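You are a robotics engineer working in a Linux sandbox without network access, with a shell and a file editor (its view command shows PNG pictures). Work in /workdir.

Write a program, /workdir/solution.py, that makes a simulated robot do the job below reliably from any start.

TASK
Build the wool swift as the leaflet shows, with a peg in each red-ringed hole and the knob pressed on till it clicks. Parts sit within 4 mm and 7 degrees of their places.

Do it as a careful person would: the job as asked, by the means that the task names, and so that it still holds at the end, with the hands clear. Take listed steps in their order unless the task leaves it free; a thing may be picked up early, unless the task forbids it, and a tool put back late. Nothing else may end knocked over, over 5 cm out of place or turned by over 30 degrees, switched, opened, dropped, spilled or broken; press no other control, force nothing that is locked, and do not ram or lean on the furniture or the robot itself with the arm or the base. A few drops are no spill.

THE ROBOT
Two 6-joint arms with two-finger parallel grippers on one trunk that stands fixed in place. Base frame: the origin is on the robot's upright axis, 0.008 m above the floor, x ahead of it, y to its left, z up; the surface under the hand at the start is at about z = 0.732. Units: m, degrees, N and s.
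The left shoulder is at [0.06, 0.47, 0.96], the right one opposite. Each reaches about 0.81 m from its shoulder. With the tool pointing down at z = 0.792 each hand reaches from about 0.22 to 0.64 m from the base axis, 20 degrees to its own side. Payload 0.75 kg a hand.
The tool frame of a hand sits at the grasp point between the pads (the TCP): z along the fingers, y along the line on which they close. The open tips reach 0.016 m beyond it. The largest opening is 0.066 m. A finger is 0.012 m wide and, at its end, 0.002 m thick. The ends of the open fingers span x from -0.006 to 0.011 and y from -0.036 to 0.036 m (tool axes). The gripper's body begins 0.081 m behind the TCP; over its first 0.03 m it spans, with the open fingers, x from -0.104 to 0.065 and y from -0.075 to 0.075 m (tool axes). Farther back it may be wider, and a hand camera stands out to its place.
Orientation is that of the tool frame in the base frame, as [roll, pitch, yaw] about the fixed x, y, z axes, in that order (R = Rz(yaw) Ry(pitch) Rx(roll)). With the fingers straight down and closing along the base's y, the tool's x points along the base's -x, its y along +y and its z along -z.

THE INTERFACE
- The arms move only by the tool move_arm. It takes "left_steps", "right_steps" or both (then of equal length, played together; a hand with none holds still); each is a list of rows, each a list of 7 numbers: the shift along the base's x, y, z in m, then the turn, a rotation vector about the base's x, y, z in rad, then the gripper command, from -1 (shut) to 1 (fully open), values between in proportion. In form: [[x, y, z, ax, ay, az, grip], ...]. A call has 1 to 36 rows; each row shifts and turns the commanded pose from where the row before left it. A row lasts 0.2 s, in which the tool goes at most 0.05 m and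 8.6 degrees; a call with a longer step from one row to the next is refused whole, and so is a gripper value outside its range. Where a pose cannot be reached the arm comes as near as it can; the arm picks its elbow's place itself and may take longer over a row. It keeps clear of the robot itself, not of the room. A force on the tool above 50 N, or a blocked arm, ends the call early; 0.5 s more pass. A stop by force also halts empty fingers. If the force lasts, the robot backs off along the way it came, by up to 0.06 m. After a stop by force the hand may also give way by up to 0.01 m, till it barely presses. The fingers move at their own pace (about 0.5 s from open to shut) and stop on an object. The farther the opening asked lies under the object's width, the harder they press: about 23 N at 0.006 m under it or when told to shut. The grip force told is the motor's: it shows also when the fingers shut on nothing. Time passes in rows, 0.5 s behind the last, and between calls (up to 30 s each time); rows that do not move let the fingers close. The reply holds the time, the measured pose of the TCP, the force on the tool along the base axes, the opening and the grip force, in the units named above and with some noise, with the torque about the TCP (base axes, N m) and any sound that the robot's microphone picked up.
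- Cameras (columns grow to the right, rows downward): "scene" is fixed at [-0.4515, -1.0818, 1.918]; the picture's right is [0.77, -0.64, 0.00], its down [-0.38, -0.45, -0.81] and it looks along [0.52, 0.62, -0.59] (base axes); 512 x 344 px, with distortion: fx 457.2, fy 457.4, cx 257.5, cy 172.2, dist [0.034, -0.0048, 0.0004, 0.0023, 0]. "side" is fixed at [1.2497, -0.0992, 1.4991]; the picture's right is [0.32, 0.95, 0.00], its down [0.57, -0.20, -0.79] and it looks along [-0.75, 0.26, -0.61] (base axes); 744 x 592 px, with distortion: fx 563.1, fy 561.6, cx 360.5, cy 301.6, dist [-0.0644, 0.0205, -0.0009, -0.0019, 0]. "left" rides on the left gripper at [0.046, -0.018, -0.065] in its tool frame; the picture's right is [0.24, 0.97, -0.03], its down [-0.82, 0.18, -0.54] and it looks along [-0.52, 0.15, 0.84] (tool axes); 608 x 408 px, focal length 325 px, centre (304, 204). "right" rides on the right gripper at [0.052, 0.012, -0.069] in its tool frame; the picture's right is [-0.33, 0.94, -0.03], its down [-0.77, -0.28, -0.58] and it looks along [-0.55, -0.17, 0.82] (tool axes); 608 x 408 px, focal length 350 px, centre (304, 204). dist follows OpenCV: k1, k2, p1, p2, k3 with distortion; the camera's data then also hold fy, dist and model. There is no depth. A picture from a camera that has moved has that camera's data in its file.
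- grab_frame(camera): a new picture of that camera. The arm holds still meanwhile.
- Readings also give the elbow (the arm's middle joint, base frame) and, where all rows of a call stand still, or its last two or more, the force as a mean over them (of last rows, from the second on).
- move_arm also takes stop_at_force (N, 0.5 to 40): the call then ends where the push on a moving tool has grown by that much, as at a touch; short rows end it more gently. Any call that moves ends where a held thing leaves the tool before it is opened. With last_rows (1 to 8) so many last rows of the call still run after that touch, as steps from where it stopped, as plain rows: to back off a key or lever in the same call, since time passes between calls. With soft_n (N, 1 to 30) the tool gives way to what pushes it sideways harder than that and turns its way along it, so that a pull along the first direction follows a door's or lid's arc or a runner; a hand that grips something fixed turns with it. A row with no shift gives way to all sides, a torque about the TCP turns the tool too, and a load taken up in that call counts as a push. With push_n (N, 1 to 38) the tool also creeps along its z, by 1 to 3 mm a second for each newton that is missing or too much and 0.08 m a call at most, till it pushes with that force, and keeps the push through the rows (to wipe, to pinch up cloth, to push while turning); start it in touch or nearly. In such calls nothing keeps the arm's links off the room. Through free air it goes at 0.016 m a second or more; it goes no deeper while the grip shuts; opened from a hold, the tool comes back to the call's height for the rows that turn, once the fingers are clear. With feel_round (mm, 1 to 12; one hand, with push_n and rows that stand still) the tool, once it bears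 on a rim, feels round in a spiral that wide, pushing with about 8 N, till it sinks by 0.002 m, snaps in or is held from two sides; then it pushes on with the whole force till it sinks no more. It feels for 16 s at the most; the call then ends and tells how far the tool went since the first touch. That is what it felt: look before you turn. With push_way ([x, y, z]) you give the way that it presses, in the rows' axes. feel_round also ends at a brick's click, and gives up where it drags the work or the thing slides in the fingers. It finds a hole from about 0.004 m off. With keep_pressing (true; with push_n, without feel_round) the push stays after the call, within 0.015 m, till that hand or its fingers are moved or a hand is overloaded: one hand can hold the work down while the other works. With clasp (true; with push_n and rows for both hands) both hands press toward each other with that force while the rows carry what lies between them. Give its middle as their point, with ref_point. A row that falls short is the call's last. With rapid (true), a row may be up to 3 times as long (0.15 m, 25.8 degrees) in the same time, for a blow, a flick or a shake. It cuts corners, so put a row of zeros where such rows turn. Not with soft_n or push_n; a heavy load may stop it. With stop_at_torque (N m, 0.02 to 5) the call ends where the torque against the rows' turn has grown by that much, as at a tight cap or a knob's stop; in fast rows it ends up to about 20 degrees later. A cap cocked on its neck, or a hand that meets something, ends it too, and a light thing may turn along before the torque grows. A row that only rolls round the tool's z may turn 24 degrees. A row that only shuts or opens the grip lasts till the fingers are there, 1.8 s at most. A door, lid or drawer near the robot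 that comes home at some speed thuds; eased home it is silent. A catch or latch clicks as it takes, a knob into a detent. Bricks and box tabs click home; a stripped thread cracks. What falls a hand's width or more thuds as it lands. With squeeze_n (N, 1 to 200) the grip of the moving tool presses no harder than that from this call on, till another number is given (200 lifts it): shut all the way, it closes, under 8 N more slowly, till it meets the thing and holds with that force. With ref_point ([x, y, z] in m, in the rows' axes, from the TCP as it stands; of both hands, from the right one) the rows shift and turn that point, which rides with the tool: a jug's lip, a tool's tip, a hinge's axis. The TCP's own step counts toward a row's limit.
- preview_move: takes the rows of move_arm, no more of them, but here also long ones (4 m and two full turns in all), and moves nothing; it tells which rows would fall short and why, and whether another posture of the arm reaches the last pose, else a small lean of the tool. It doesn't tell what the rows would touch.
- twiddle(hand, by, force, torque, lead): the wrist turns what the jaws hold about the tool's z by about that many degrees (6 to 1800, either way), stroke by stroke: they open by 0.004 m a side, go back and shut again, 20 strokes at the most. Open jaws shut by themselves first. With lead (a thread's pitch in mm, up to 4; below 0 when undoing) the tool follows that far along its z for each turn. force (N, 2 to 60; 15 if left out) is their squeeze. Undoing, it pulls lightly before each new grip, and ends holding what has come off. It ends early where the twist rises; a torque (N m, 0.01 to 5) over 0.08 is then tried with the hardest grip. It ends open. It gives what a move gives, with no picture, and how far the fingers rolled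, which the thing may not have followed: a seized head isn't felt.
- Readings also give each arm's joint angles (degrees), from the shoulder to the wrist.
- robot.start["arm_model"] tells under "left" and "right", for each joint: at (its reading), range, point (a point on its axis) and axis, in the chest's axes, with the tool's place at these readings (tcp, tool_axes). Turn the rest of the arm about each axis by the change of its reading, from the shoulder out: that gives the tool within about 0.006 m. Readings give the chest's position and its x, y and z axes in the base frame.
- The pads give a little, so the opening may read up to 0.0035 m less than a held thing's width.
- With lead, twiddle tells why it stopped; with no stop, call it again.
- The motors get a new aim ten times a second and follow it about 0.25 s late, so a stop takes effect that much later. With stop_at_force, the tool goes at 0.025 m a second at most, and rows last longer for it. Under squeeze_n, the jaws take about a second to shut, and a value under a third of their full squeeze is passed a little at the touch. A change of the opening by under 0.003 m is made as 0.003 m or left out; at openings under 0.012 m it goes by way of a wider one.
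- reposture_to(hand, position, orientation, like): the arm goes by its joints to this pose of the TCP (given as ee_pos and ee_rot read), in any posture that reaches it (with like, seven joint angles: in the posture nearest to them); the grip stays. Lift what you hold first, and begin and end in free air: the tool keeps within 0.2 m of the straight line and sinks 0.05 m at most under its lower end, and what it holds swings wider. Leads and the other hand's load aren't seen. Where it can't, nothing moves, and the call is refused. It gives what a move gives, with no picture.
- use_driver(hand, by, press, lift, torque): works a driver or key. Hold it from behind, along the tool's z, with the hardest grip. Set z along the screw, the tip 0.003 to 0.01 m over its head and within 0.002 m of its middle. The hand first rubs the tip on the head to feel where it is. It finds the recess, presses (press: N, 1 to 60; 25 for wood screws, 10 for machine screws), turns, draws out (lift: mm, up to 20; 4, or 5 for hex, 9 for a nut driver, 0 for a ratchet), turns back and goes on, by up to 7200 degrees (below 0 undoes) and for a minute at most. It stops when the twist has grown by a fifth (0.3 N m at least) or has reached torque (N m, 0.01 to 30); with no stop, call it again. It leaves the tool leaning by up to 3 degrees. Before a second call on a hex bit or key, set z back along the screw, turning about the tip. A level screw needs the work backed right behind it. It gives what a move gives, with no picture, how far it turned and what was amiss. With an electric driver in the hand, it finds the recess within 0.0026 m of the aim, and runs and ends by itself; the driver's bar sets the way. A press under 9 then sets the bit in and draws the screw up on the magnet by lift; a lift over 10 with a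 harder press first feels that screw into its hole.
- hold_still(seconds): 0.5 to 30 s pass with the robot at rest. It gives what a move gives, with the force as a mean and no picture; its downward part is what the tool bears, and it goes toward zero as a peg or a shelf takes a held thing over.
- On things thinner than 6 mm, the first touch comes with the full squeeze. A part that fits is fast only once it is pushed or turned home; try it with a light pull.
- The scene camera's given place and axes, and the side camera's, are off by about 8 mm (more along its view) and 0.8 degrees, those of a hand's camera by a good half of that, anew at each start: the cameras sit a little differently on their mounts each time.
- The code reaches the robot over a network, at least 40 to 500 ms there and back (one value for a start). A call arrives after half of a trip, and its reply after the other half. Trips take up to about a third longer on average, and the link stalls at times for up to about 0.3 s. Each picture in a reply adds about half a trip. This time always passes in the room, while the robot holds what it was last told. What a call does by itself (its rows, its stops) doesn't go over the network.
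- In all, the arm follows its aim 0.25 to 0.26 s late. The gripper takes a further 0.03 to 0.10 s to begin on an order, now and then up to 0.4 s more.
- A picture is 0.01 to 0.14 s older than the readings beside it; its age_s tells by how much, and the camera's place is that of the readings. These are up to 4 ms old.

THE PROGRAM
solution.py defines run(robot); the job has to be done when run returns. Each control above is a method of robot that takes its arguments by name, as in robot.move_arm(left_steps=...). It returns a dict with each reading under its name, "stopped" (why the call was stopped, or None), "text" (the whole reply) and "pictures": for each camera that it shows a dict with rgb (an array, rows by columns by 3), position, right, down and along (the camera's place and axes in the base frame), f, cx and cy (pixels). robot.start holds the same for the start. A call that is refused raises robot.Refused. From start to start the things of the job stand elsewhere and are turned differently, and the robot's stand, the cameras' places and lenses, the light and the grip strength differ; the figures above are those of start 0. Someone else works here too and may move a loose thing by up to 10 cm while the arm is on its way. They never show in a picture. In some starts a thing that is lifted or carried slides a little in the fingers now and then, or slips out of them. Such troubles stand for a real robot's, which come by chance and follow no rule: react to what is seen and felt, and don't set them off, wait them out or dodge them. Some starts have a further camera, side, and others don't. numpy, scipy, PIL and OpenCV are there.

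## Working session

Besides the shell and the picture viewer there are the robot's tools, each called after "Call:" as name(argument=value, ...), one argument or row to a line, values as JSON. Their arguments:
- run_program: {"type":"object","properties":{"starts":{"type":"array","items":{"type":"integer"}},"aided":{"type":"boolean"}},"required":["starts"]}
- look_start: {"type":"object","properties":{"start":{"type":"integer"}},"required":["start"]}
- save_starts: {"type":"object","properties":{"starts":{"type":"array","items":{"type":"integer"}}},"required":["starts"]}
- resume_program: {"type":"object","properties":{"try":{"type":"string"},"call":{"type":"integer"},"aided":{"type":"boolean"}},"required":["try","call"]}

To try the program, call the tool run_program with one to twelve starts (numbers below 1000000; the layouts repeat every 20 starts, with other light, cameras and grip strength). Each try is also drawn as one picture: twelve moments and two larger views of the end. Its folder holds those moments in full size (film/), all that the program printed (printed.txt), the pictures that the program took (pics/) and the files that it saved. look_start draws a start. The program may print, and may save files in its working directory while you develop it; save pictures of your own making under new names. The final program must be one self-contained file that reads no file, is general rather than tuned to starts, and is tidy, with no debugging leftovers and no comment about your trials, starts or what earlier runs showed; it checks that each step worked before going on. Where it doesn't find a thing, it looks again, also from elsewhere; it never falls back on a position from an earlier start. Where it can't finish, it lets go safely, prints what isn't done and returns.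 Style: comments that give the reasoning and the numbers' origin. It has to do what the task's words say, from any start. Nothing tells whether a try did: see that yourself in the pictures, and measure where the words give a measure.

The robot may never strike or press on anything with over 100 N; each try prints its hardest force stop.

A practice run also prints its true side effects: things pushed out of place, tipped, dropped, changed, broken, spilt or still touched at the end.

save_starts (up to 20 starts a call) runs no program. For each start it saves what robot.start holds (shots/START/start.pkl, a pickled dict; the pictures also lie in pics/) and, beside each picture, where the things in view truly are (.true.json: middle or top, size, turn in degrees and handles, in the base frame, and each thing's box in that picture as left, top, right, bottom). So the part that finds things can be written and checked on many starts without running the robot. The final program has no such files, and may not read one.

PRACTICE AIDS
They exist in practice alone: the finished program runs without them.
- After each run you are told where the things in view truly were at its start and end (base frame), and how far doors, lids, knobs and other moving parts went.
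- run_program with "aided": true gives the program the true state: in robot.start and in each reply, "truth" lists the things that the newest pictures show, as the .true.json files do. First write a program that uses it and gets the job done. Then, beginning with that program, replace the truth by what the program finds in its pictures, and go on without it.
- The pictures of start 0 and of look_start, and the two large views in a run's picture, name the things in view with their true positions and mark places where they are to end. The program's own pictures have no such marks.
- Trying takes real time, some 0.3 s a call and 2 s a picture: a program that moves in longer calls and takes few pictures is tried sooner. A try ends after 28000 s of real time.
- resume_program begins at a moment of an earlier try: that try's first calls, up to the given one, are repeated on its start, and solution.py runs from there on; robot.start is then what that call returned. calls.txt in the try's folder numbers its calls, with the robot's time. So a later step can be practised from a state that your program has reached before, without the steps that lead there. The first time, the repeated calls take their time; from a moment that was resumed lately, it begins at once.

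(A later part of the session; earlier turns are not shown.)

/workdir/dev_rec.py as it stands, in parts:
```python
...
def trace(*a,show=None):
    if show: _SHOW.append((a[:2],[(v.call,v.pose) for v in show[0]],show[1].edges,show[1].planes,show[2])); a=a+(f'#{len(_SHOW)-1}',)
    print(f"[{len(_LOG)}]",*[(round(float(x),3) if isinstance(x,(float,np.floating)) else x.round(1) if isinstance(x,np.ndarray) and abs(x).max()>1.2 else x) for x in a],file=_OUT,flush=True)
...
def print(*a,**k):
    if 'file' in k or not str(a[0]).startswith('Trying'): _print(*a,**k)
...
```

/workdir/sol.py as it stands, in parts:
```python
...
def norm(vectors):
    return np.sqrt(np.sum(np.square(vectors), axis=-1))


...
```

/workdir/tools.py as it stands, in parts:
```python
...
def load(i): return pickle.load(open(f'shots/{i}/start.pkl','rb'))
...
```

Call:
run_program(
  starts=[82,84,85,86,87,90,91,92,94,95,97,99],
  aided=true,
)

```text
start 82: the program ran to its end; ended at 1054 s after 446 calls; force stops 0; side effects: none; picture: runs/019_start82/film.png
truly, at the start (base frame, m): swift foot middle [0.355, 0.055, 0.768], turned 168.0 degrees; cross foot middle [0.458, 0.347, 0.768], turned 171.0 degrees; steel spindle middle [0.318, -0.099, 0.79], turned -156.0 degrees; nylon bush middle [0.474, -0.289, 0.764], turned -100.0 degrees; swift arm middle [0.45, 0.453, 0.766], turned 0.0 degrees; swift arm middle [0.49, 0.58, 0.757], turned 179.0 degrees; skein peg middle [0.456, -0.137, 0.81], turned 135.0 degrees; skein peg middle [0.533, -0.136, 0.81], turned -111.0 degrees; skein peg middle [0.456, -0.204, 0.81], turned -53.0 degrees; skein peg middle [0.533, -0.203, 0.81], turned 119.0 degrees; red knob middle [0.422, -0.101, 0.769], turned -46.0 degrees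; green work board middle [0.411, 0.132, 0.763], turned -90.0 degrees
truly, at the end (base frame, m): swift foot middle [0.361, 0.079, 0.768], turned 70.0 degrees; cross foot middle [0.361, 0.079, 0.768], turned 160.0 degrees; steel spindle middle [0.362, 0.078, 0.794], turned 159.0 degrees; nylon bush middle [0.361, 0.078, 0.788], turned -125.0 degrees; swift arm middle [0.362, 0.078, 0.805], turned -72.0 degrees; swift arm middle [0.362, 0.078, 0.805], turned -160.0 degrees; skein peg middle [0.456, -0.137, 0.81], turned 135.0 degrees; skein peg middle [0.533, -0.136, 0.81], turned -111.0 degrees; skein peg middle [0.456, -0.204, 0.81], turned -53.0 degrees; skein peg middle [0.533, -0.203, 0.81], turned 119.0 degrees; red knob middle [0.522, 0.001, 0.769], turned -18.0 degrees; green work board middle [0.411, 0.132, 0.763], turned -90.0 degrees
The knob slipped out of the fingers.
Not mounted: knob, peg 1, peg 2, peg 3, peg 4.

start 84: the program ran to its end; ended at 1709 s after 924 calls; force stops 0; side effects: swift peg4 on the floor; the hand isn't clear of swift peg1; picture: runs/019_start84/film.png
truly, at the start (base frame, m): swift foot middle [0.554, -0.017, 0.769], turned -21.0 degrees; cross foot middle [0.499, 0.15, 0.769], turned -163.0 degrees; steel spindle middle [0.414, -0.301, 0.791], turned -48.0 degrees; nylon bush middle [0.469, -0.184, 0.765], turned -95.0 degrees; swift arm middle [0.549, 0.344, 0.767], turned -164.0 degrees; swift arm middle [0.517, 0.247, 0.767], turned 177.0 degrees; skein peg middle [0.528, -0.331, 0.811], turned -93.0 degrees; skein peg middle [0.604, -0.336, 0.811], turned -93.0 degrees; skein peg middle [0.524, -0.398, 0.811], turned 13.0 degrees; skein peg middle [0.601, -0.403, 0.811], turned -3.0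 degrees; red knob middle [0.499, -0.253, 0.769], turned -30.0 degrees; green work board middle [0.5, -0.06, 0.763], turned -93.0 degrees
truly, at the end (base frame, m): swift foot middle [0.432, -0.026, 0.769], turned 50.0 degrees; cross foot middle [0.432, -0.025, 0.769], turned 140.0 degrees; steel spindle middle [0.432, -0.025, 0.794], turned -73.0 degrees; nylon bush middle [0.432, -0.026, 0.788], turned -16.0 degrees; swift arm middle [0.433, -0.025, 0.805], turned 86.0 degrees; swift arm middle [0.433, -0.025, 0.805], turned 176.0 degrees; skein peg middle [0.542, -0.033, 0.854], turned -40.0 degrees; skein peg middle [0.699, -0.244, 0.756], turned -22.0 degrees; skein peg middle [0.556, -0.053, 0.766], turned 94.0 degrees; skein peg middle [0.033, -0.326, 0.016], turned 159.0 degrees; red knob middle [0.433, -0.025, 0.829], turned 127.0 degrees; green work board middle [0.5, -0.06, 0.763], turned -93.0 degrees; green shorts middle [0.808, 0.043, 0.78], its own corners (two of the hem, then the upper outer ends) [[0.854, 0.001, 0.749], [0.841, 0.111, 0.749], [0.865, 0.127, 0.773], [0.897, -0.005, 0.752]], the middle of its top edge [0.822, 0.128, 0.793], 20% lying open; yellow long-sleeved top middle [0.786, -0.253, 0.777], its own corners (two of the hem, then the upper outer ends) [[0.747, -0.331, 0.75], [0.713, -0.188, 0.751], [0.786, -0.157, 0.758], [0.806, -0.251, 0.751]], the middle of its top edge [0.827, -0.228, 0.772], 17% lying open
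ALLS: raise _Cut()
                                                    ^^^^^^^^^^^^
<run_path>._Cut

start 85: the program ran to its end; ended at 945 s after 627 calls; force stops 0; side effects: none; picture: runs/019_start85/film.png
truly, at the start (base frame, m): swift foot middle [0.526, 0.096, 0.765], turned -13.0 degrees; cross foot middle [0.482, 0.346, 0.765], turned 11.0 degrees; steel spindle middle [0.395, -0.188, 0.786], turned -29.0 degrees; nylon bush middle [0.452, -0.14, 0.761], turned -161.0 degrees; swift arm middle [0.483, 0.499, 0.753], turned -179.0 degrees; swift arm middle [0.506, 0.41, 0.763], turned -169.0 degrees; skein peg middle [0.508, -0.214, 0.806], turned 41.0 degrees; skein peg middle [0.584, -0.216, 0.806], turned -99.0 degrees; skein peg middle [0.507, -0.281, 0.806], turned 174.0 degrees; skein peg middle [0.582, -0.283, 0.806], turned -140.0 degrees; red knob middle [0.38, -0.103, 0.765], turned -138.0 degrees; green work board middle [0.472, 0.052, 0.759], turned -91.0 degrees
truly, at the end (base frame, m): swift foot middle [0.474, 0.027, 0.765], turned -129.0 degrees; cross foot middle [0.474, 0.027, 0.765], turned -39.0 degrees; steel spindle middle [0.474, 0.027, 0.79], turned 17.0 degrees; nylon bush middle [0.474, 0.027, 0.784], turned -28.0 degrees; swift arm middle [0.473, 0.026, 0.801], turned -89.0 degrees; swift arm middle [0.473, 0.026, 0.801], turned -179.0 degrees; skein peg middle [0.579, 0.029, 0.85], turned 93.0 degrees; skein peg middle [0.475, -0.081, 0.85], turned -74.0 degrees; skein peg middle [0.472, 0.133, 0.85], turned 155.0 degrees; skein peg middle [0.365, 0.024, 0.849], turned -134.0 degrees; red knob middle [0.473, 0.026, 0.824], turned -79.0 degrees
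truly, parts that move: brown pizza box lid flap turns from 90 (shut) to 0 (open) degrees: -0 at the start, -0 to -0 on the way, -0 at the end
The swift is built.

start 86: the program ran to its end; ended at 1669 s after 753 calls; force stops 0; side effects: none; picture: runs/019_start86/film.png
truly, at the start (base frame, m): swift foot middle [0.411, 0.025, 0.751], turned 178.0 degrees; cross foot middle [0.475, 0.211, 0.751], turned 170.0 degrees; steel spindle middle [0.377, -0.273, 0.772], turned 95.0 degrees; nylon bush middle [0.533, -0.227, 0.747], turned 141.0 degrees; swift arm middle [0.482, 0.266, 0.749], turned 168.0 degrees; swift arm middle [0.497, 0.401, 0.749], turned -10.0 degrees; skein peg middle [0.491, -0.28, 0.792], turned -78.0 degrees; skein peg middle [0.569, -0.262, 0.791], turned 14.0 degrees; skein peg middle [0.486, -0.346, 0.792], turned -94.0 degrees; skein peg middle [0.561, -0.352, 0.792], turned 134.0 degrees; red knob middle [0.361, -0.445, 0.742], turned -84.0 degrees; green work board middle [0.468, -0.012, 0.745], turned -94.0 degrees
truly, at the end (base frame, m): swift foot middle [0.398, -0.045, 0.751], turned 59.0 degrees; cross foot middle [0.399, -0.045, 0.751], turned 150.0 degrees; steel spindle middle [0.399, -0.045, 0.776], turned -180.0 degrees; nylon bush middle [0.399, -0.045, 0.77], turned -147.0 degrees; swift arm middle [0.399, -0.045, 0.787], turned 103.0 degrees; swift arm middle [0.399, -0.045, 0.787], turned -169.0 degrees; skein peg middle [0.375, 0.06, 0.836], turned 0.0 degrees; skein peg middle [0.294, -0.066, 0.836], turned 27.0 degrees; skein peg middle [0.574, 0.095, 0.748], turned -132.0 degrees; skein peg middle [0.423, -0.149, 0.836], turned 79.0 degrees; red knob middle [0.399, -0.045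, 0.81], turned -103.0 degrees; green work board middle [0.468, -0.012, 0.745], turned -94.0 degrees; yellow long-sleeved top middle [0.758, -0.23, 0.759], its own corners (two of the hem, then the upper outer ends) [[0.717, -0.308, 0.732], [0.686, -0.164, 0.734], [0.76, -0.134, 0.741], [0.779, -0.228, 0.734]], the middle of its top edge [0.799, -0.206, 0.754], 17% lying open; green shorts middle [0.786, 0.065, 0.762], its own corners (two of the hem, then the upper outer ends) [[0.831, 0.022, 0.731], [0.82, 0.133, 0.732], [0.844, 0.148, 0.756], [0.874, 0.016, 0.735]], the middle of its top edge [0.801, 0.15, 0.776], 20% lying open; folded blue top middle [0.774, -0.497, 0.768]
ALLS: raise _Cut()
                                                    ^^^^^^^^^^^^
<run_path>._Cut

start 87: the program ran to its end; ended at 873 s after 640 calls; force stops 0; side effects: none; picture: runs/019_start87/film.png
truly, at the start (base frame, m): swift foot middle [0.341, 0.111, 0.76], turned -132.0 degrees; cross foot middle [0.416, 0.254, 0.76], turned 179.0 degrees; steel spindle middle [0.399, -0.211, 0.782], turned -4.0 degrees; nylon bush middle [0.46, -0.356, 0.757], turned 39.0 degrees; swift arm middle [0.417, 0.308, 0.759], turned -176.0 degrees; swift arm middle [0.49, 0.432, 0.757], turned 172.0 degrees; skein peg middle [0.496, -0.251, 0.801], turned 154.0 degrees; skein peg middle [0.571, -0.246, 0.801], turned -86.0 degrees; skein peg middle [0.5, -0.316, 0.801], turned -86.0 degrees; skein peg middle [0.575, -0.311, 0.801], turned -32.0 degrees; red knob middle [0.319, -0.131, 0.761], turned 56.0 degrees; green work board middle [0.437, 0.008, 0.755], turned -86.0 degrees
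truly, at the end (base frame, m): swift foot middle [0.474, -0.04, 0.76], turned -130.0 degrees; cross foot middle [0.474, -0.04, 0.76], turned -40.0 degrees; steel spindle middle [0.474, -0.041, 0.785], turned 83.0 degrees; nylon bush middle [0.474, -0.04, 0.779], turned 9.0 degrees; swift arm middle [0.474, -0.041, 0.796], turned -90.0 degrees; swift arm middle [0.473, -0.041, 0.796], turned 1.0 degrees; skein peg middle [0.579, -0.039, 0.844], turned 144.0 degrees; skein peg middle [0.474, -0.147, 0.844], turned -81.0 degrees; skein peg middle [0.473, 0.065, 0.844], turned -103.0 degrees; skein peg middle [0.367, -0.042, 0.844], turned -108.0 degrees; red knob middle [0.474, -0.041, 0.819], turned 8.0 degrees
The swift is built.

start 90: the program ran to its end; ended at 1289 s after 701 calls; force stops 0; side effects: none; picture: runs/019_start90/film.png
truly, at the start (base frame, m): swift foot middle [0.501, 0.102, 0.759], turned -136.0 degrees; cross foot middle [0.414, 0.36, 0.759], turned -13.0 degrees; steel spindle middle [0.39, -0.109, 0.78], turned 86.0 degrees; nylon bush middle [0.529, -0.063, 0.755], turned -177.0 degrees; swift arm middle [0.412, 0.428, 0.757], turned 175.0 degrees; swift arm middle [0.391, 0.515, 0.757], turned -175.0 degrees; skein peg middle [0.504, -0.121, 0.799], turned -60.0 degrees; skein peg middle [0.577, -0.114, 0.799], turned 106.0 degrees; skein peg middle [0.51, -0.186, 0.799], turned -134.0 degrees; skein peg middle [0.573, -0.206, 0.798], turned 35.0 degrees; red knob middle [0.578, -0.311, 0.75], turned 177.0 degrees; green work board middle [0.436, 0.133, 0.753], turned -84.0 degrees
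truly, at the end (base frame, m): swift foot middle [0.399, 0.064, 0.759], turned 71.0 degrees; cross foot middle [0.398, 0.064, 0.759], turned -20.0 degrees; steel spindle middle [0.397, 0.064, 0.784], turned 125.0 degrees; nylon bush middle [0.397, 0.063, 0.777], turned -64.0 degrees; swift arm middle [0.397, 0.063, 0.794], turned 110.0 degrees; swift arm middle [0.396, 0.063, 0.794], turned 19.0 degrees; skein peg middle [0.362, 0.162, 0.842], turned -5.0 degrees; skein peg middle [0.297, 0.028, 0.841], turned 88.0 degrees; skein peg middle [0.654, 0.161, 0.747], turned -83.0 degrees; skein peg middle [0.432, -0.036, 0.842], turned 52.0 degrees; red knob middle [0.395, 0.063, 0.817], turned 169.0 degrees; green work board middle [0.436, 0.133, 0.753], turned -84.0 degrees
Not mounted: peg 1.

start 91: the program ran to its end; ended at 1052 s after 690 calls; force stops 0; side effects: none; picture: runs/019_start91/film.png
truly, at the start (base frame, m): swift foot middle [0.484, 0.023, 0.763], turned -111.0 degrees; cross foot middle [0.378, 0.357, 0.763], turned -177.0 degrees; steel spindle middle [0.325, -0.114, 0.783], turned 49.0 degrees; nylon bush middle [0.543, -0.06, 0.759], turned -49.0 degrees; swift arm middle [0.378, 0.412, 0.761], turned 179.0 degrees; swift arm middle [0.346, 0.579, 0.758], turned 49.0 degrees; skein peg middle [0.437, -0.13, 0.803], turned -86.0 degrees; skein peg middle [0.511, -0.125, 0.803], turned 23.0 degrees; skein peg middle [0.441, -0.195, 0.803], turned -71.0 degrees; skein peg middle [0.515, -0.19, 0.803], turned 155.0 degrees; red knob middle [0.29, -0.039, 0.763], turned 24.0 degrees; green work board middle [0.379, 0.126, 0.757], turned -86.0 degrees
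truly, at the end (base frame, m): swift foot middle [0.401, 0.063, 0.763], turned -120.0 degrees; cross foot middle [0.401, 0.063, 0.763], turned 150.0 degrees; steel spindle middle [0.4, 0.063, 0.787], turned 112.0 degrees; nylon bush middle [0.4, 0.063, 0.781], turned -94.0 degrees; swift arm middle [0.4, 0.063, 0.798], turned 101.0 degrees; swift arm middle [0.4, 0.063, 0.798], turned 11.0 degrees; skein peg middle [0.502, 0.083, 0.845], turned -2.0 degrees; skein peg middle [0.419, -0.04, 0.845], turned 30.0 degrees; skein peg middle [0.38, 0.166, 0.845], turned -100.0 degrees; skein peg middle [0.297, 0.043, 0.845], turned 160.0 degrees; red knob middle [0.4, 0.063, 0.821], turned 11.0 degrees; green work board middle [0.379, 0.126, 0.757], turned -86.0 degrees; green shorts middle [0.673, 0.265, 0.774], its own corners (two of the hem, then the upper outer ends) [[0.724, 0.229, 0.743], [0.697, 0.337, 0.744], [0.719, 0.355, 0.768], [0.767, 0.229, 0.747]], the middle of its top edge [0.676, 0.351, 0.788], 19% lying open
The swift is built.

start 92: the program ran to its end; ended at 916 s after 714 calls; force stops 0; side effects: none; picture: runs/019_start92/film.png
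truly, at the start (base frame, m): swift foot middle [0.348, 0.038, 0.767], turned 85.0 degrees; cross foot middle [0.488, 0.252, 0.767], turned 171.0 degrees; steel spindle middle [0.398, -0.226, 0.789], turned -70.0 degrees; nylon bush middle [0.449, -0.166, 0.763], turned 112.0 degrees; swift arm middle [0.485, 0.323, 0.765], turned 170.0 degrees; swift arm middle [0.548, 0.433, 0.765], turned 4.0 degrees; skein peg middle [0.513, -0.25, 0.809], turned -90.0 degrees; skein peg middle [0.59, -0.251, 0.809], turned -161.0 degrees; skein peg middle [0.513, -0.317, 0.809], turned -90.0 degrees; skein peg middle [0.59, -0.318, 0.809], turned -180.0 degrees; red knob middle [0.466, -0.222, 0.767], turned 89.0 degrees; green work board middle [0.471, 0.019, 0.761], turned -90.0 degrees
truly, at the end (base frame, m): swift foot middle [0.402, -0.003, 0.767], turned 59.0 degrees; cross foot middle [0.402, -0.003, 0.767], turned 149.0 degrees; steel spindle middle [0.401, -0.003, 0.793], turned 14.0 degrees; nylon bush middle [0.402, -0.003, 0.786], turned -177.0 degrees; swift arm middle [0.401, -0.003, 0.803], turned 100.0 degrees; swift arm middle [0.401, -0.003, 0.803], turned 10.0 degrees; skein peg middle [0.381, 0.103, 0.853], turned -93.0 degrees; skein peg middle [0.293, -0.023, 0.852], turned 169.0 degrees; skein peg middle [0.507, 0.016, 0.854], turned -109.0 degrees; skein peg middle [0.42, -0.11, 0.853], turned 131.0 degrees; red knob middle [0.401, -0.003, 0.827], turned 150.0 degrees
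The swift is built.

start 94: the program ran to its end; ended at 1556 s after 866 calls; force stops 0; side effects: swift peg3 on the floor; picture: runs/019_start94/film.png
truly, at the start (base frame, m): swift foot middle [0.491, 0.09, 0.758], turned 90.0 degrees; cross foot middle [0.43, 0.293, 0.758], turned 177.0 degrees; steel spindle middle [0.412, -0.184, 0.78], turned -103.0 degrees; nylon bush middle [0.447, -0.151, 0.755], turned -89.0 degrees; swift arm middle [0.478, 0.35, 0.757], turned 166.0 degrees; swift arm middle [0.569, 0.5, 0.754], turned 22.0 degrees; skein peg middle [0.525, -0.212, 0.8], turned -92.0 degrees; skein peg middle [0.6, -0.215, 0.8], turned 5.0 degrees; skein peg middle [0.522, -0.279, 0.8], turned -92.0 degrees; skein peg middle [0.598, -0.282, 0.8], turned -92.0 degrees; red knob middle [0.601, -0.133, 0.759], turned 130.0 degrees; green work board middle [0.492, 0.054, 0.753], turned -92.0 degrees
truly, at the end (base frame, m): swift foot middle [0.419, 0.013, 0.758], turned 50.0 degrees; cross foot middle [0.419, 0.014, 0.758], turned 140.0 degrees; steel spindle middle [0.419, 0.014, 0.784], turned -59.0 degrees; nylon bush middle [0.418, 0.014, 0.777], turned -45.0 degrees; swift arm middle [0.418, 0.013, 0.794], turned 84.0 degrees; swift arm middle [0.418, 0.013, 0.794], turned -5.0 degrees; skein peg middle [0.43, 0.12, 0.843], turned 89.0 degrees; skein peg middle [0.407, -0.093, 0.843], turned -25.0 degrees; skein peg middle [0.356, 0.404, 0.006], turned -93.0 degrees; skein peg middle [0.311, 0.024, 0.843], turned -114.0 degrees; red knob middle [0.419, 0.014, 0.818], turned -131.0 degrees; green work board middle [0.492, 0.054, 0.753], turned -92.0 degrees; green shorts middle [0.798, 0.163, 0.77], its own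 corners (two of the hem, then the upper outer ends) [[0.845, 0.122, 0.739], [0.83, 0.232, 0.739], [0.853, 0.248, 0.763], [0.888, 0.117, 0.742]], the middle of its top edge [0.81, 0.248, 0.783], 20% lying open; folded blue top middle [0.801, -0.398, 0.775]; folded blue top middle [0.81, -0.397, 0.75]; yellow long-sleeved top middle [0.781, -0.133, 0.767], its own corners (two of the hem, then the upper outer ends) [[0.744, -0.212, 0.739], [0.707, -0.069, 0.741], [0.779, -0.037, 0.748], [0.802, -0.13, 0.741]], the middle of its top edge [0.822, -0.107, 0.762], 17% lying open
ALLS: raise _Cut()
                                                    ^^^^^^^^^^^^
<run_path>._Cut

start 95: the program ran to its end; ended at 1681 s after 803 calls; force stops 0; side effects: swift peg4 on the floor; picture: runs/019_start95/film.png
truly, at the start (base frame, m): swift foot middle [0.46, -0.06, 0.763], turned 24.0 degrees; cross foot middle [0.55, 0.204, 0.763], turned -166.0 degrees; steel spindle middle [0.435, -0.259, 0.785], turned 131.0 degrees; nylon bush middle [0.628, -0.231, 0.759], turned 82.0 degrees; swift arm middle [0.586, 0.282, 0.761], turned -171.0 degrees; swift arm middle [0.639, 0.389, 0.761], turned -172.0 degrees; skein peg middle [0.574, -0.296, 0.806], turned -177.0 degrees; skein peg middle [0.653, -0.3, 0.806], turned 92.0 degrees; skein peg middle [0.57, -0.365, 0.806], turned 149.0 degrees; skein peg middle [0.649, -0.369, 0.806], turned -94.0 degrees; red knob middle [0.508, -0.389, 0.763], turned -128.0 degrees; green work board middle [0.547, -0.017, 0.757], turned -94.0 degrees
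truly, at the end (base frame, m): swift foot middle [0.478, -0.039, 0.763], turned 50.0 degrees; cross foot middle [0.478, -0.04, 0.763], turned 140.0 degrees; steel spindle middle [0.451, -0.068, 0.809], turned 120.0 degrees; nylon bush middle [0.451, -0.068, 0.783], turned 126.0 degrees; swift arm middle [0.451, -0.068, 0.8], turned 87.0 degrees; swift arm middle [0.451, -0.068, 0.8], turned 177.0 degrees; skein peg middle [0.701, -0.148, 0.758], turned -39.0 degrees; skein peg middle [0.543, -0.277, 0.76], turned 128.0 degrees; skein peg middle [0.66, 0.075, 0.76], turned 36.0 degrees; skein peg middle [0.137, -0.251, 0.01], turned -136.0 degrees; red knob middle [0.451, -0.068, 0.845], turned -125.0 degrees; green work board middle [0.547, -0.017, 0.757], turned -94.0 degrees; green shorts middle [0.856, 0.085, 0.773], its own corners (two of the hem, then the upper outer ends) [[0.902, 0.043, 0.742], [0.889, 0.153, 0.742], [0.913, 0.169, 0.767], [0.944, 0.037, 0.746]], the middle of its top edge [0.87, 0.17, 0.787], 20% lying open; folded blue top middle [0.855, -0.478, 0.779]; folded blue top middle [0.859, -0.486, 0.754]; yellow long-sleeved top middle [0.832, -0.211, 0.77], its own corners (two of the hem, then the upper outer ends) [[0.793, -0.289, 0.743], [0.759, -0.145, 0.745], [0.832, -0.115, 0.751], [0.853, -0.209, 0.745]], the middle of its top edge [0.873, -0.186, 0.765], 17% lying open
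ALLS: raise _Cut()
                                                    ^^^^^^^^^^^^
<run_path>._Cut

start 97: the program ran to its end; ended at 1628 s after 880 calls; force stops 0; side effects: none; picture: runs/019_start97/film.png
truly, at the start (base frame, m): swift foot middle [0.462, 0.069, 0.771], turned 42.0 degrees; cross foot middle [0.444, 0.252, 0.771], turned -177.0 degrees; steel spindle middle [0.29, -0.268, 0.793], turned 48.0 degrees; nylon bush middle [0.278, -0.15, 0.767], turned 66.0 degrees; swift arm middle [0.394, 0.442, 0.759], turned 1.0 degrees; swift arm middle [0.495, 0.358, 0.769], turned 170.0 degrees; skein peg middle [0.43, -0.284, 0.814], turned 101.0 degrees; skein peg middle [0.508, -0.285, 0.814], turned -174.0 degrees; skein peg middle [0.429, -0.353, 0.814], turned -135.0 degrees; skein peg middle [0.507, -0.354, 0.814], turned -2.0 degrees; red knob middle [0.364, -0.409, 0.771], turned -50.0 degrees; green work board middle [0.39, -0.01, 0.765], turned -91.0 degrees; green shorts middle [0.693, 0.106, 0.782], its own corners (two of the hem, then the upper outer ends) [[0.741, 0.066, 0.751], [0.723, 0.176, 0.751], [0.746, 0.193, 0.775], [0.784, 0.062, 0.754]], the middle of its top edge [0.703, 0.192, 0.795], 20% lying open; yellow long-sleeved top middle [0.683, -0.19, 0.779], its own corners (two of the hem, then the upper outer ends) [[0.648, -0.27, 0.751], [0.608, -0.128, 0.753], [0.679, -0.094, 0.76], [0.704, -0.187, 0.753]], the middle of its top edge [0.723, -0.163, 0.773], 17% lying open
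truly, at the end (base frame, m): swift foot middle [0.434, -0.042, 0.771], turned 60.0 degrees; cross foot middle [0.433, -0.042, 0.771], turned 150.0 degrees; nylon bush middle [0.432, -0.042, 0.791], turned 61.0 degrees; swift arm middle [0.431, -0.042, 0.808], turned 101.0 degrees; swift arm middle [0.43, -0.042, 0.808], turned 11.0 degrees; skein peg middle [0.368, 0.057, 0.768], turned 23.0 degrees; skein peg middle [0.321, -0.063, 0.858], turned 70.0 degrees; skein peg middle [0.548, -0.087, 0.768], turned 176.0 degrees; skein peg middle [0.436, 0.108, 0.768], turned -3.0 degrees; red knob middle [0.429, -0.041, 0.832], turned -109.0 degrees; green work board middle [0.39, -0.01, 0.765], turned -91.0 degrees; green shorts middle [0.693, 0.106, 0.779], its own corners (two of the hem, then the upper outer ends) [[0.741, 0.066, 0.751], [0.723, 0.176, 0.751], [0.746, 0.192, 0.774], [0.784, 0.062, 0.754]], the middle of its top edge [0.703, 0.191, 0.793], 20% lying open; yellow long-sleeved top middle [0.683, -0.19, 0.779], its own corners (two of the hem, then the upper outer ends) [[0.648, -0.27, 0.751], [0.608, -0.128, 0.753], [0.679, -0.094, 0.76], [0.704, -0.187, 0.753]], the middle of its top edge [0.723, -0.163, 0.773], 17% lying open
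The dark arm slipped out of the fingers.
The peg 1 slipped out of the fingers.
ALLS: raise _Cut()
                                                    ^^^^^^^^^^^^
<run_path>._Cut

start 99: the program ran to its end; ended at 1641 s after 927 calls; force stops 0; side effects: none; picture: runs/019_start99/film.png
truly, at the start (base frame, m): swift foot middle [0.457, 0.122, 0.762], turned -99.0 degrees; cross foot middle [0.328, 0.325, 0.762], turned -179.0 degrees; steel spindle middle [0.3, -0.164, 0.783], turned -123.0 degrees; nylon bush middle [0.344, -0.119, 0.758], turned -168.0 degrees; swift arm middle [0.347, 0.405, 0.76], turned 167.0 degrees; swift arm middle [0.369, 0.539, 0.757], turned -155.0 degrees; skein peg middle [0.415, -0.18, 0.803], turned -121.0 degrees; skein peg middle [0.491, -0.174, 0.803], turned -86.0 degrees; skein peg middle [0.42, -0.246, 0.803], turned 74.0 degrees; skein peg middle [0.496, -0.24, 0.803], turned 16.0 degrees; red knob middle [0.324, -0.355, 0.753], turned -78.0 degrees; green work board middle [0.353, 0.082, 0.756], turned -86.0 degrees; green shorts middle [0.654, 0.223, 0.773], its own corners (two of the hem, then the upper outer ends) [[0.705, 0.187, 0.742], [0.677, 0.295, 0.742], [0.698, 0.314, 0.767], [0.748, 0.188, 0.746]], the middle of its top edge [0.655, 0.309, 0.787], 20% lying open; yellow long-sleeved top middle [0.672, -0.073, 0.77], its own corners (two of the hem, then the upper outer ends) [[0.644, -0.156, 0.743], [0.59, -0.019, 0.745], [0.659, 0.022, 0.751], [0.692, -0.068, 0.745]], the middle of its top edge [0.709, -0.043, 0.765], 17% lying open; folded blue top middle [0.696, -0.32, 0.779]
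truly, at the end (base frame, m): swift foot middle [0.371, 0.056, 0.762], turned -131.0 degrees; cross foot middle [0.371, 0.056, 0.762], turned 139.0 degrees; steel spindle middle [0.371, 0.057, 0.787], turned -48.0 degrees; nylon bush middle [0.371, 0.056, 0.781], turned -124.0 degrees; swift arm middle [0.371, 0.057, 0.798], turned 106.0 degrees; swift arm middle [0.372, 0.057, 0.798], turned -165.0 degrees; skein peg middle [0.51, 0.02, 0.757], turned 44.0 degrees; skein peg middle [0.4, -0.046, 0.847], turned -48.0 degrees; skein peg middle [0.475, 0.085, 0.847], turned 37.0 degrees; skein peg middle [0.268, 0.03, 0.847], turned 138.0 degrees; red knob middle [0.371, 0.057, 0.821], turned -104.0 degrees; green work board middle [0.353, 0.082, 0.756], turned -86.0 degrees; green shorts middle [0.653, 0.222, 0.771], its own corners (two of the hem, then the upper outer ends) [[0.705, 0.187, 0.742], [0.677, 0.295, 0.742], [0.698, 0.313, 0.766], [0.749, 0.187, 0.746]], the middle of its top edge [0.655, 0.308, 0.785], 20% lying open; folded blue top middle [0.696, -0.32, 0.779]
Not mounted: peg 1.
```

```bash
cd /workdir && export OMP_NUM_THREADS=1; python slim.py runs/019_* ; cat slim.py tr.py; for r in runs/019_*; do echo == $r; grep -e SETBACK -e DROPPED -e END $r/trace.txt | cut -c1-90 | head -6; done
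```

```text
# writes slim.pkl (log without pictures) for runs
import pickle,sys,os
for d in sys.argv[1:]:
    if os.path.exists(d+'/log.pkl'):
        st,log=pickle.load(open(d+'/log.pkl','rb'))
        pickle.dump([(n,k,{a:b for a,b in r.items() if a!='pictures'}) for n,k,r in log],open(d+'/slim.pkl','wb')); del log
    else: print('no log',d)
# tr.py run lo hi [names] [x]: readings and truth by call (x: truth only)
import pickle,numpy as np,sys,os
run,lo,hi=sys.argv[1],int(sys.argv[2]),int(sys.argv[3]); names=sys.argv[4].split(',') if len(sys.argv)>4 else ['peg']; moves=len(sys.argv)<6
if not os.path.exists(f'runs/{run}/slim.pkl'): os.system(f'python slim.py runs/{run}')
log=pickle.load(open(f'runs/{run}/slim.pkl','rb')); last=None
for i in range(lo,min(hi,len(log))):
    n,k,r=log[i]
    t=[(x['name'][-3:],*[round(c*1000) for c in x['centre']],x.get('tilt'),int(x.get('yaw',0))) for x in r.get('truth') or [] if any(m in x['name'] for m in names)]
    s=' '.join(str(x).replace(' ','').replace("'",'') for x in t if x not in (last or [])); last=t
    if n=='grab_frame' or not moves:
        if s: print(i,n[0],s)
    else:
        h='left' if 'left_steps' in k else 'right'; q=np.array(k[h+'_steps'])
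        print(i,h[0],len(q),*(q[:,:3].sum(0)*1000).round(1),'g',round(q[-1,6],1),'->',*(np.array(r[h+'_ee_pos'])*1000).round(1),'F',*np.round(r[h+'_contact_force']).astype(int),'gap',r[h+'_finger_gap'],r[h+'_finger_force'],r.get('heard') or '',s)
== runs/019_start82
[346] SETBACK the knob is not seen between the fingers
[359] SETBACK the knob is not seen between the fingers
[375] SETBACK the right arm did not get there: stopped in row 16 (right hand): the held th
[376] DROPPED knob
[399] SETBACK no grip takes the knob to its seat
[406] SETBACK no grip takes the knob to its seat
== runs/019_start84
[564] SETBACK the peg 2 is not seen in its seat
[620] SETBACK the peg 2 is nowhere to be seen
[795] SETBACK the peg 2 is nowhere to be seen
[845] SETBACK the peg 2 is nowhere to be seen
== runs/019_start85
[218] SETBACK the right arm has no free way
[627] END []
== runs/019_start86
[453] SETBACK the peg 1 is not seen in its seat
[510] SETBACK the peg 1 is nowhere to be seen
[738] SETBACK the peg 1 is nowhere to be seen
== runs/019_start87
[191] SETBACK the right arm has no free way
[640] END []
== runs/019_start90
[651] SETBACK no grip takes the peg 1 to its seat
[657] SETBACK no grip takes the peg 1 to its seat
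[662] SETBACK no grip takes the peg 1 to its seat
[667] SETBACK no grip takes the peg 1 to its seat
[672] SETBACK no grip takes the peg 1 to its seat
[677] SETBACK no grip takes the peg 1 to its seat
== runs/019_start91
[216] SETBACK the light arm has moved
[690] END []
== runs/019_start92
[714] END []
== runs/019_start94
[467] SETBACK the peg 2 is not seen in its seat
[541] SETBACK the peg 1 does not go in
[629] SETBACK the peg 2 is nowhere to be seen
[866] SETBACK the peg 2 is nowhere to be seen
== runs/019_start95
[629] SETBACK the peg 4 is not seen in its seat
[688] SETBACK the peg 1 is nowhere to be seen
[730] SETBACK the peg 2 or its seat cannot be made out
[803] SETBACK the peg 3 is nowhere to be seen
== runs/019_start97
[294] SETBACK the left arm did not get there: stopped in row 6 (left hand): the held thing
[295] DROPPED dark arm
[749] SETBACK the right arm did not get there: stopped in row 1 (right hand): the held thi
[750] DROPPED peg 1
[808] SETBACK no grip takes the peg 2 to its seat
[858] SETBACK the peg 3 is nowhere to be seen
== runs/019_start99
[617] SETBACK the peg 3 is not seen in its seat
[644] SETBACK no grip takes the peg 1 to its seat
[882] SETBACK no grip takes the peg 1 to its seat
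[888] SETBACK no grip takes the peg 1 to its seat
[893] SETBACK no grip takes the peg 1 to its seat
[898] SETBACK no grip takes the peg 1 to its seat
```

```bash
cd /workdir && cat > ez.py <<'E'
# ez.py RUNGLOB: every peg easing, with the true state; marks when pegs fly
import glob,sys,re,pickle,numpy as np
for d in sorted(glob.glob('runs/'+sys.argv[1])):
    log=pickle.load(open(d+'/slim.pkl','rb'))
    def pegs(i): return [t for t in (log[i][2].get('truth') or []) if 'peg' in t['name']]
    flown=[i for i in range(len(log)) if any(t['tilt']>12 for t in pegs(i))]
    boom=flown[0] if flown else 10**6
    E=[]; last=-99
    for l in open(d+'/trace.txt'):
        m=re.match(r'\[(\d+)\] ease to go (\S+) sunk (\S+) off \[ *(\S+) +(\S+) *\] wanted (\S+)',l)
        if m:
            i=int(m[1])
            if i-last>4: E.append([])
            last=i; E[-1].append((i,*map(float,m.groups()[1:])))
    print('==',d[5:],'first tipped peg at',boom)
    for e in E:
        if e[0][0]>boom: break
        tail=e[-int(sys.argv[2]):] if len(sys.argv)>2 else e
        print(' ',e[0][0],e[-1][0],len(e),' '.join('%.1f%s'%(x[1],'(%.1f)'%x[2] if abs(x[2])>.45 else '') for x in tail),'BOOM' if e[0][0]<=boom<=e[-1][0]+6 else '')
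E
python ez.py "019*"
```

```text
== 019_start82 first tipped peg at 1000000
== 019_start84 first tipped peg at 560
  465 498 12 16.8 15.7 15.6 14.6 14.7 15.1 15.1 13.5 9.2 8.0 7.1 3.2 
  533 560 10 16.3 15.3 15.3 14.7 12.5 11.0 8.8 8.6 7.0 4.5 BOOM
== 019_start85 first tipped peg at 1000000
  441 459 7 15.0 12.6 12.3 12.4 10.1 9.4 2.0 
  488 509 8 16.2 12.7 12.0 5.8 6.5 6.6 5.6 0.8(0.7) 
  535 562 10 17.9 17.9 16.3 14.5 14.2 11.7 8.5 7.3 5.8 2.2 
  590 614 9 17.7 17.1 15.8 12.1 11.5 8.6 8.3 5.2 2.2 
== 019_start86 first tipped peg at 449
  413 449 13 18.3 17.0 16.0 16.8 13.9 11.7 12.1 10.9 10.0 8.7 7.5 5.1 3.2 BOOM
== 019_start87 first tipped peg at 1000000
  410 434 9 16.9 15.8 14.3 11.6 8.4 5.3 5.3 5.0(0.5) 1.2 
  462 498 13 16.8 16.8 16.8 13.1 11.6 10.9 10.1 9.7 5.9 5.8 5.7 5.7 3.8 
  523 559 13 18.7 17.6 17.5 14.7 12.9 12.9 11.2 10.5 9.3 7.3 4.9 4.7 2.3 
  591 627 13 16.7 14.4 13.6 11.6(0.9) 11.4(1.0) 11.4(0.6) 11.1 11.2 10.9 10.2 8.2 5.0 1.9 
== 019_start90 first tipped peg at 473
  394 427 12 15.3 16.0 14.1 13.6 12.7 8.4 8.1 7.4 6.4 6.1 6.0 2.8 
  456 474 7 17.3 15.4 15.6 15.6 12.4 12.4 4.4(-1.6) BOOM
== 019_start91 first tipped peg at 1000000
  469 508 14 19.6 16.3 15.6 17.3 14.7 14.8 13.4 12.4 13.4 8.9 8.9 6.0 5.0 3.8 
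  538 562 9 16.4 11.4 11.5 9.3 9.3 5.7 5.6 4.6 1.4 
  590 617 10 17.6 16.8 15.0 14.5 12.1 12.0 9.0 9.1 6.4 4.1 
  647 677 11 16.1 16.3 13.9 12.0 11.1 10.9 9.3 8.8 6.2 4.5 2.6 
== 019_start92 first tipped peg at 1000000
  414 435 8 16.8 12.2 12.1 10.8 8.9 4.9(-0.6) 4.7(-0.5) 3.1 
  464 500 13 15.5 12.9 12.1 10.9 10.8 11.2(2.1) 11.8 11.7 8.5 7.6 7.1 4.8 2.7 
  532 562 11 16.3 16.2 14.4 12.7 12.6 10.9 7.0 6.5 4.7 4.7 3.8 
  595 700 36 16.6 16.3 16.2 14.9 14.9 13.1 11.9 9.3 8.4 6.9(0.7) 6.2(0.8) 6.2(0.8) 6.2(0.9) 6.2(0.9) 6.2(0.9) 6.2(0.9) 6.2(0.9) 6.2(0.9) 6.1(0.7) 6.1(0.7) 6.2(0.9) 6.2(0.9) 6.4(0.6) 6.5(0.5) 6.3(0.5) 5.8(0.5) 5.2 4.6(0.7) 4.6(0.8) 4.7(0.9) 4.6(0.8) 4.7(0.8) 4.3(0.9) 4.2(0.8) 4.2(0.8) 4.1(0.7) 
== 019_start94 first tipped peg at 463
  380 410 11 16.1 14.3 14.5 14.8 13.3 11.4 8.6 6.6 6.6 5.7 1.4 
  436 463 10 16.4 15.1 11.2 11.5 11.6 10.6(0.5) 7.5 6.9 5.7 2.5 BOOM
== 019_start95 first tipped peg at 625
  455 473 7 17.8 13.0 14.1 9.4(-0.9) 9.0 4.8 4.1 
  498 525 10 17.9 11.5 11.5 11.8 8.4 8.5 5.8 4.7 5.0 4.1 
  552 576 9 17.6 16.3 15.5 11.5 9.9 8.9 7.2 5.5 3.2 
  601 625 9 19.2 17.7 15.8 15.0 11.2 11.9 8.2 7.4 4.4 BOOM
== 019_start97 first tipped peg at 693
  508 541 12 19.4 15.7 15.7 15.7 15.4 14.7 11.2 9.6 9.7 9.1 7.9 2.6 
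  571 598 10 16.3 16.6 14.5 14.7 10.7 9.9 9.5 6.1 5.2 4.2 
  624 645 8 16.3 15.4 15.1 10.6 10.1 7.8 7.7 3.9 
  675 705 11 17.4 17.2 14.0 14.0 13.0 13.0 11.6(1.7) 17.4 10.0(-4.3) 6.8(-3.8) 0.7(-5.8) BOOM
== 019_start99 first tipped peg at 613
  460 487 10 17.4 15.5 14.2 12.7 12.9 11.2 7.7 5.2 5.3 2.6 
  514 544 11 15.7 16.2 14.5 14.3 14.6 12.2 11.9 11.5 6.8 6.3 3.7 
  577 613 13 18.4 18.6 16.7 14.1 14.1 14.2 11.2 11.2 9.2 8.8 8.5 6.9 3.8 BOOM
```

```bash
cd /workdir && for a in "86 443 452" "84 556 563" "94 459 466" "95 621 628" "99 609 616" "90 467 476" "97 688 697"; do set -- $a; echo == $1; python tr.py 019_start$1 $2 $3 peg,arm,knob | cut -c1-330; done
```

```text
== 86
443 r 1 -0.2 -0.4 -1.6 g -1.0 -> 501.4 -25.7 842.7 F 5 5 3 gap 0.0106 33.1  (arm,398,-44,787,0,100) (arm,398,-45,787,0,-170) (peg,491,-280,792,0,-78) (peg,569,-262,791,0,14) (peg,502,-26,841,2,-115) (peg,561,-352,792,0,134) (nob,398,-45,810,0,-102)
444 g (peg,502,-27,841,2,-115)
446 r 1 -0.1 -0.4 -2.1 g -1.0 -> 500.9 -26.0 841.3 F 4 5 2 gap 0.0106 33.3  (peg,502,-27,839,2,-115) (nob,397,-45,810,0,-102)
447 g (peg,501,-27,839,2,-114)
449 r 4 0.0 0.0 0.0 g 0.3 -> 500.2 -26.1 839.1 F 4 6 2 gap 0.0436 0.1  (arm,399,-44,787,0,103) (arm,399,-44,787,1,-168) (peg,518,22,777,131,174) (nob,399,-45,810,0,-103)
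450 r 8 -30.6 -29.0 79.0 g 0.3 -> 471.1 -54.7 903.3 F 8 9 -3 gap 0.0436 0.0  (arm,399,-44,787,0,-168) (peg,574,95,748,89,-132)
== 84
556 g (arm,430,-22,805,0,90) (arm,430,-22,805,0,179) (peg,537,-24,862,2,-20) (peg,604,-336,811,0,-93) (peg,430,86,855,0,19) (peg,601,-403,811,0,-3) (nob,430,-22,829,1,133)
557 r 1 -0.4 0.2 -1.9 g -1.0 -> 537.3 -27.5 861.9 F 8 7 1 gap 0.0112 19.8  (peg,536,-24,859,2,-20)
559 g (arm,429,-22,805,0,179)
560 r 4 0.0 0.0 0.0 g 0.3 -> 536.9 -27.6 861.6 F -4 -2 -1 gap 0.0442 0.0  (arm,429,-22,805,0,180) (peg,548,-16,861,14,11) (peg,431,86,855,0,19) (nob,429,-22,829,1,133)
561 r 8 -33.7 -34.6 77.5 g 0.3 -> 504.8 -58.4 929.0 F 11 11 -2 gap 0.0442 0.1  
== 94
459 g (arm,419,17,794,0,90) (arm,419,17,794,0,0) (peg,524,17,849,1,-107) (peg,600,-215,800,0,5) (peg,419,124,843,0,-123) (peg,598,-282,800,0,-92) (nob,418,17,818,3,-114)
460 r 1 0.2 -0.7 -1.8 g -1.0 -> 521.1 17.7 850.4 F 7 8 0 gap 0.0108 33.0  (peg,524,15,846,1,-107)
463 r 4 0.0 0.0 0.0 g 0.3 -> 521.0 17.3 850.0 F -2 -3 0 gap 0.0437 0.0  (arm,420,20,796,6,101) (arm,420,20,797,5,9) (peg,519,2,846,36,19) (peg,407,132,837,12,-148) (nob,421,21,819,6,-121)
464 r 8 -35.2 -31.4 74.3 g 0.3 -> 491.0 -14.5 911.8 F 11 12 -2 gap 0.0437 0.1 thud, thud (arm,418,13,794,0,83) (arm,418,13,794,0,-5) (peg,518,-183,755,89,118) (peg,336,272,6,89,72) (nob,418,13,818,0,-131)
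465 g (peg,339,283,6,89,-104)
== 95
621 g (arm,480,-37,800,0,90) (arm,480,-38,800,0,179) (peg,592,-40,851,0,175) (peg,478,-150,859,1,93) (peg,481,74,851,0,125) (peg,369,-36,851,0,-135) (nob,480,-38,825,0,-145)
622 r 1 0.4 -1.0 -1.7 g -1.0 -> 478.6 -160.1 858.6 F 6 5 1 gap 0.0113 28.9  (arm,480,-38,800,0,89) (peg,477,-151,856,2,93)
623 g (peg,478,-151,856,2,93)
625 r 4 0.0 0.0 0.0 g 0.3 -> 478.4 -159.9 858.5 F 4 4 0 gap 0.0443 0.2 thud, thud, thud (arm,480,-36,801,1,79) (arm,480,-36,801,1,169) (peg,701,-148,758,87,-39) (peg,455,-160,855,17,95) (peg,630,55,760,89,24) (peg,175,-204,40,122,-58) (nob,480,-35,825,2,-137)
626 r 9 -40.7 -8.5 80.7 g 0.3 -> 441.5 -167.9 932.5 F 10 9 -2 gap 0.0443 0.0  (arm,480,-36,800,0,79) (arm,480,-36,800,0,169) (peg,455,-159,856,16,95) (peg,660,75,760,89,36) (peg,137,-251,10,89,-136)
== 99
609 g (arm,372,56,798,0,89) (arm,372,57,798,0,180) (peg,479,56,847,0,-74) (peg,491,-174,803,0,-86) (peg,373,164,847,0,42) (peg,264,54,854,3,27) (nob,373,57,821,0,-108)
610 r 1 -0.2 -0.1 -1.9 g -1.0 -> 270.3 47.4 857.6 F 3 8 2 gap 0.0107 31.5  (peg,264,54,851,4,27)
612 g (arm,372,57,798,0,-180) (peg,479,56,847,0,-73) (peg,264,53,850,4,27)
613 r 4 0.0 0.0 0.0 g 0.3 -> 270.1 47.0 856.1 F 0 0 0 gap 0.0437 0.0  (arm,371,57,798,0,106) (arm,372,57,798,2,-164) (peg,510,20,757,91,44) (peg,442,276,759,89,80) (peg,229,86,759,89,161) (nob,372,57,821,1,-104)
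614 r 9 -6.3 -20.5 91.8 g 0.3 -> 263.8 25.3 928.9 F -1 -1 -6 gap 0.0437 0.0  (arm,371,57,798,0,-164) (peg,444,424,759,89,99) (nob,371,57,821,1,-104)
== 90
467 g (arm,400,65,794,0,111) (arm,400,65,794,0,20) (peg,363,162,854,0,-4) (peg,577,-114,799,0,106) (peg,498,102,842,0,-139) (peg,573,-206,798,0,35) (nob,400,65,817,0,-167)
468 r 1 -0.1 0.2 -0.2 g -1.0 -> 366.6 154.6 868.9 F 6 10 2 gap 0.0104 33.4  
471 r 1 -0.1 0.0 -2.5 g -1.0 -> 365.6 153.9 863.8 F 5 11 1 gap 0.0104 32.4  (arm,398,64,794,0,110) (arm,398,63,795,3,19) (peg,362,162,848,0,-4) (peg,496,101,843,4,-146) (nob,398,63,817,2,-172)
472 g (arm,400,64,794,1,112) (arm,400,64,797,1,20) (peg,361,162,847,1,-5) (peg,493,96,848,8,-179) (nob,401,64,819,2,162)
473 g (arm,400,64,794,0,112) (arm,400,63,795,3,22) (peg,508,106,841,14,-174) (nob,400,64,817,1,163)
474 r 4 0.0 0.0 0.0 g 0.3 -> 365.4 154.0 862.4 F 3 6 0 gap 0.0435 0.1 thud (arm,397,63,794,0,110) (arm,396,63,794,0,19) (peg,361,162,842,0,-5) (peg,654,161,747,89,-83) (nob,395,63,817,3,169)
475 r 7 -22.0 -37.4 58.5 g 0.3 -> 344.6 117.4 908.1 F 10 17 -2 gap 0.0435 0.0  
== 97
688 g (arm,434,-43,808,0,100) (arm,435,-43,808,0,9) (peg,416,66,859,0,-178) (peg,326,-61,871,0,66) (peg,544,-25,858,0,-153) (peg,452,-152,859,0,-73) (nob,435,-43,832,2,-109)
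690 r 1 -0.1 -0.2 -1.2 g -1.0 -> 327.6 -66.8 874.3 F 3 4 2 gap 0.0112 31.2  (arm,435,-43,808,1,9) (peg,326,-61,868,0,66) (peg,543,-26,860,1,-153)
693 r 1 0.3 2.4 4.8 g -1.0 -> 326.2 -67.8 874.6 F -2 -4 -1 gap 0.0112 31.0  (arm,431,-41,808,0,102) (arm,430,-41,809,4,13) (peg,411,61,863,8,-177) (peg,325,-62,868,3,68) (peg,536,-12,867,7,-71) (peg,433,77,808,102,25) (nob,429,-40,833,4,-108)
694 g (arm,436,-43,808,1,100) (arm,436,-44,809,2,11) (peg,408,69,869,12,-161) (peg,325,-62,869,2,69) (peg,540,-27,864,7,-72) (peg,434,110,774,96,1) (nob,438,-45,832,5,-111)
695 g (arm,431,-42,808,0,100) (arm,430,-42,808,1,10) (peg,379,96,829,95,-125) (peg,539,-70,846,63,-140) (peg,436,108,768,89,-3) (nob,429,-41,832,5,-109)
696 r 1 -3.8 -3.0 -6.7 g -1.0 -> 323.9 -68.7 871.4 F 4 6 2 gap 0.0111 31.3  (arm,430,-42,808,1,11) (peg,368,57,768,89,23) (peg,322,-63,865,1,70) (peg,548,-80,768,89,177) (nob,428,-41,832,5,-109)
```

```bash
cd /workdir && cat > rl.py <<'E'
# rl.py RUNGLOB: the state at each peg release
import glob,sys,re,pickle,numpy as np
from scipy.spatial.transform import Rotation as Ro
for d in sorted(glob.glob('runs/'+sys.argv[1])):
    log=pickle.load(open(d+'/slim.pkl','rb'))
    def T(i,n): return [t for t in (log[i][2].get('truth') or []) if n in t['name']]
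    E=[]; last=-99
    for l in open(d+'/trace.txt'):
        m=re.match(r'\[(\d+)\] ease to go (\S+) sunk (\S+) off \[ *(\S+) +(\S+) *\] wanted (\S+)',l)
        if m:
            i=int(m[1])
            if i-last>4: E.append([])
            last=i; E[-1].append((i,*map(float,m.groups()[1:])))
    for e in E:
        i=e[-1][0]
        if i>=len(log) or log[i][0]!='move_arm': continue
        h='left' if 'left_steps' in log[i][1] else 'right'
        if log[i][1][h+'_steps'][-1][6]<-.9: continue
        a,b=log[i-3][2],log[i][2]; p=np.array(a[h+'_ee_pos']); R=Ro.from_euler('xyz',a[h+'_ee_rot'],degrees=True).as_matrix()
        near=lambda j:min(T(j,'peg'),key=lambda t:np.linalg.norm(np.array(t['centre'])-p))
        n0=sum(t['tilt']>8 for t in T(i-1,'peg')); boom=sum(t['tilt']>8 for t in T(i+1,'peg'))-n0
        c=lambda j,n:np.array(T(j,n)[0]['centre'][:2])*1000 if T(j,n) else np.full(2,np.nan)
        dq=np.array(b[h+'_joint angles'])-a[h+'_joint angles']
        print(d[-2:],i,'togo %.1f sunk %4.1f'%e[-1][1:3],'tilt',near(e[0][0]-1)['tilt'],near(i-1)['tilt'],'lean %2d'%np.degrees(np.arccos(-R[2,2])),'rotor',(c(i-1,'arm')-c(e[0][0]-1,'arm')).round().astype(int),(c(i+1,'arm')-c(i-1,'arm')).round().astype(int),'hand',((np.array(b[h+'_ee_pos'])-p)*1000).round(1),'dF',np.round(np.array(b[h+'_contact_force'])-a[h+'_contact_force']).astype(int),'sq',a[h+'_finger_force'],'BOOM'*boom)
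E
python rl.py "019*" 2>&1 | grep -v -i warn
```

```text
84 498 togo 3.2 sunk  0.1 tilt 0 1 lean 34 rotor [ 0 -1] [0 0] hand [-0.1  0.  -0.3] dF [ -9 -13  -1] sq 20.0 
84 560 togo 4.5 sunk  0.1 tilt 1 2 lean 34 rotor [0 0] [0 0] hand [-0.4 -0.1 -0.3] dF [-12 -10  -2] sq 19.8 BOOM
84 682 togo 3.5 sunk  0.3 tilt 1 1 lean 12 rotor [0 0] [0 0] hand [-0.4 -0.3 -0.1] dF [-3 -6 -3] sq 20.4 
84 739 togo 3.0 sunk  0.6 tilt 0 1 lean 15 rotor [0 0] [0 0] hand [ 0.  -0.1  0. ] dF [-2 -3 -1] sq 19.9 
Traceback (most recent call last):
  File "/workdir/rl.py", line 21, in <module>
    n0=sum(t['tilt']>8 for t in T(i-1,'peg')); boom=sum(t['tilt']>8 for t in T(i+1,'peg'))-n0
                                                                             ~^^^^^^^^^^^
  File "/workdir/rl.py", line 6, in T
    def T(i,n): return [t for t in (log[i][2].get('truth') or []) if n in t['name']]
                                    ~~~^^^
IndexError: list index out of range
```

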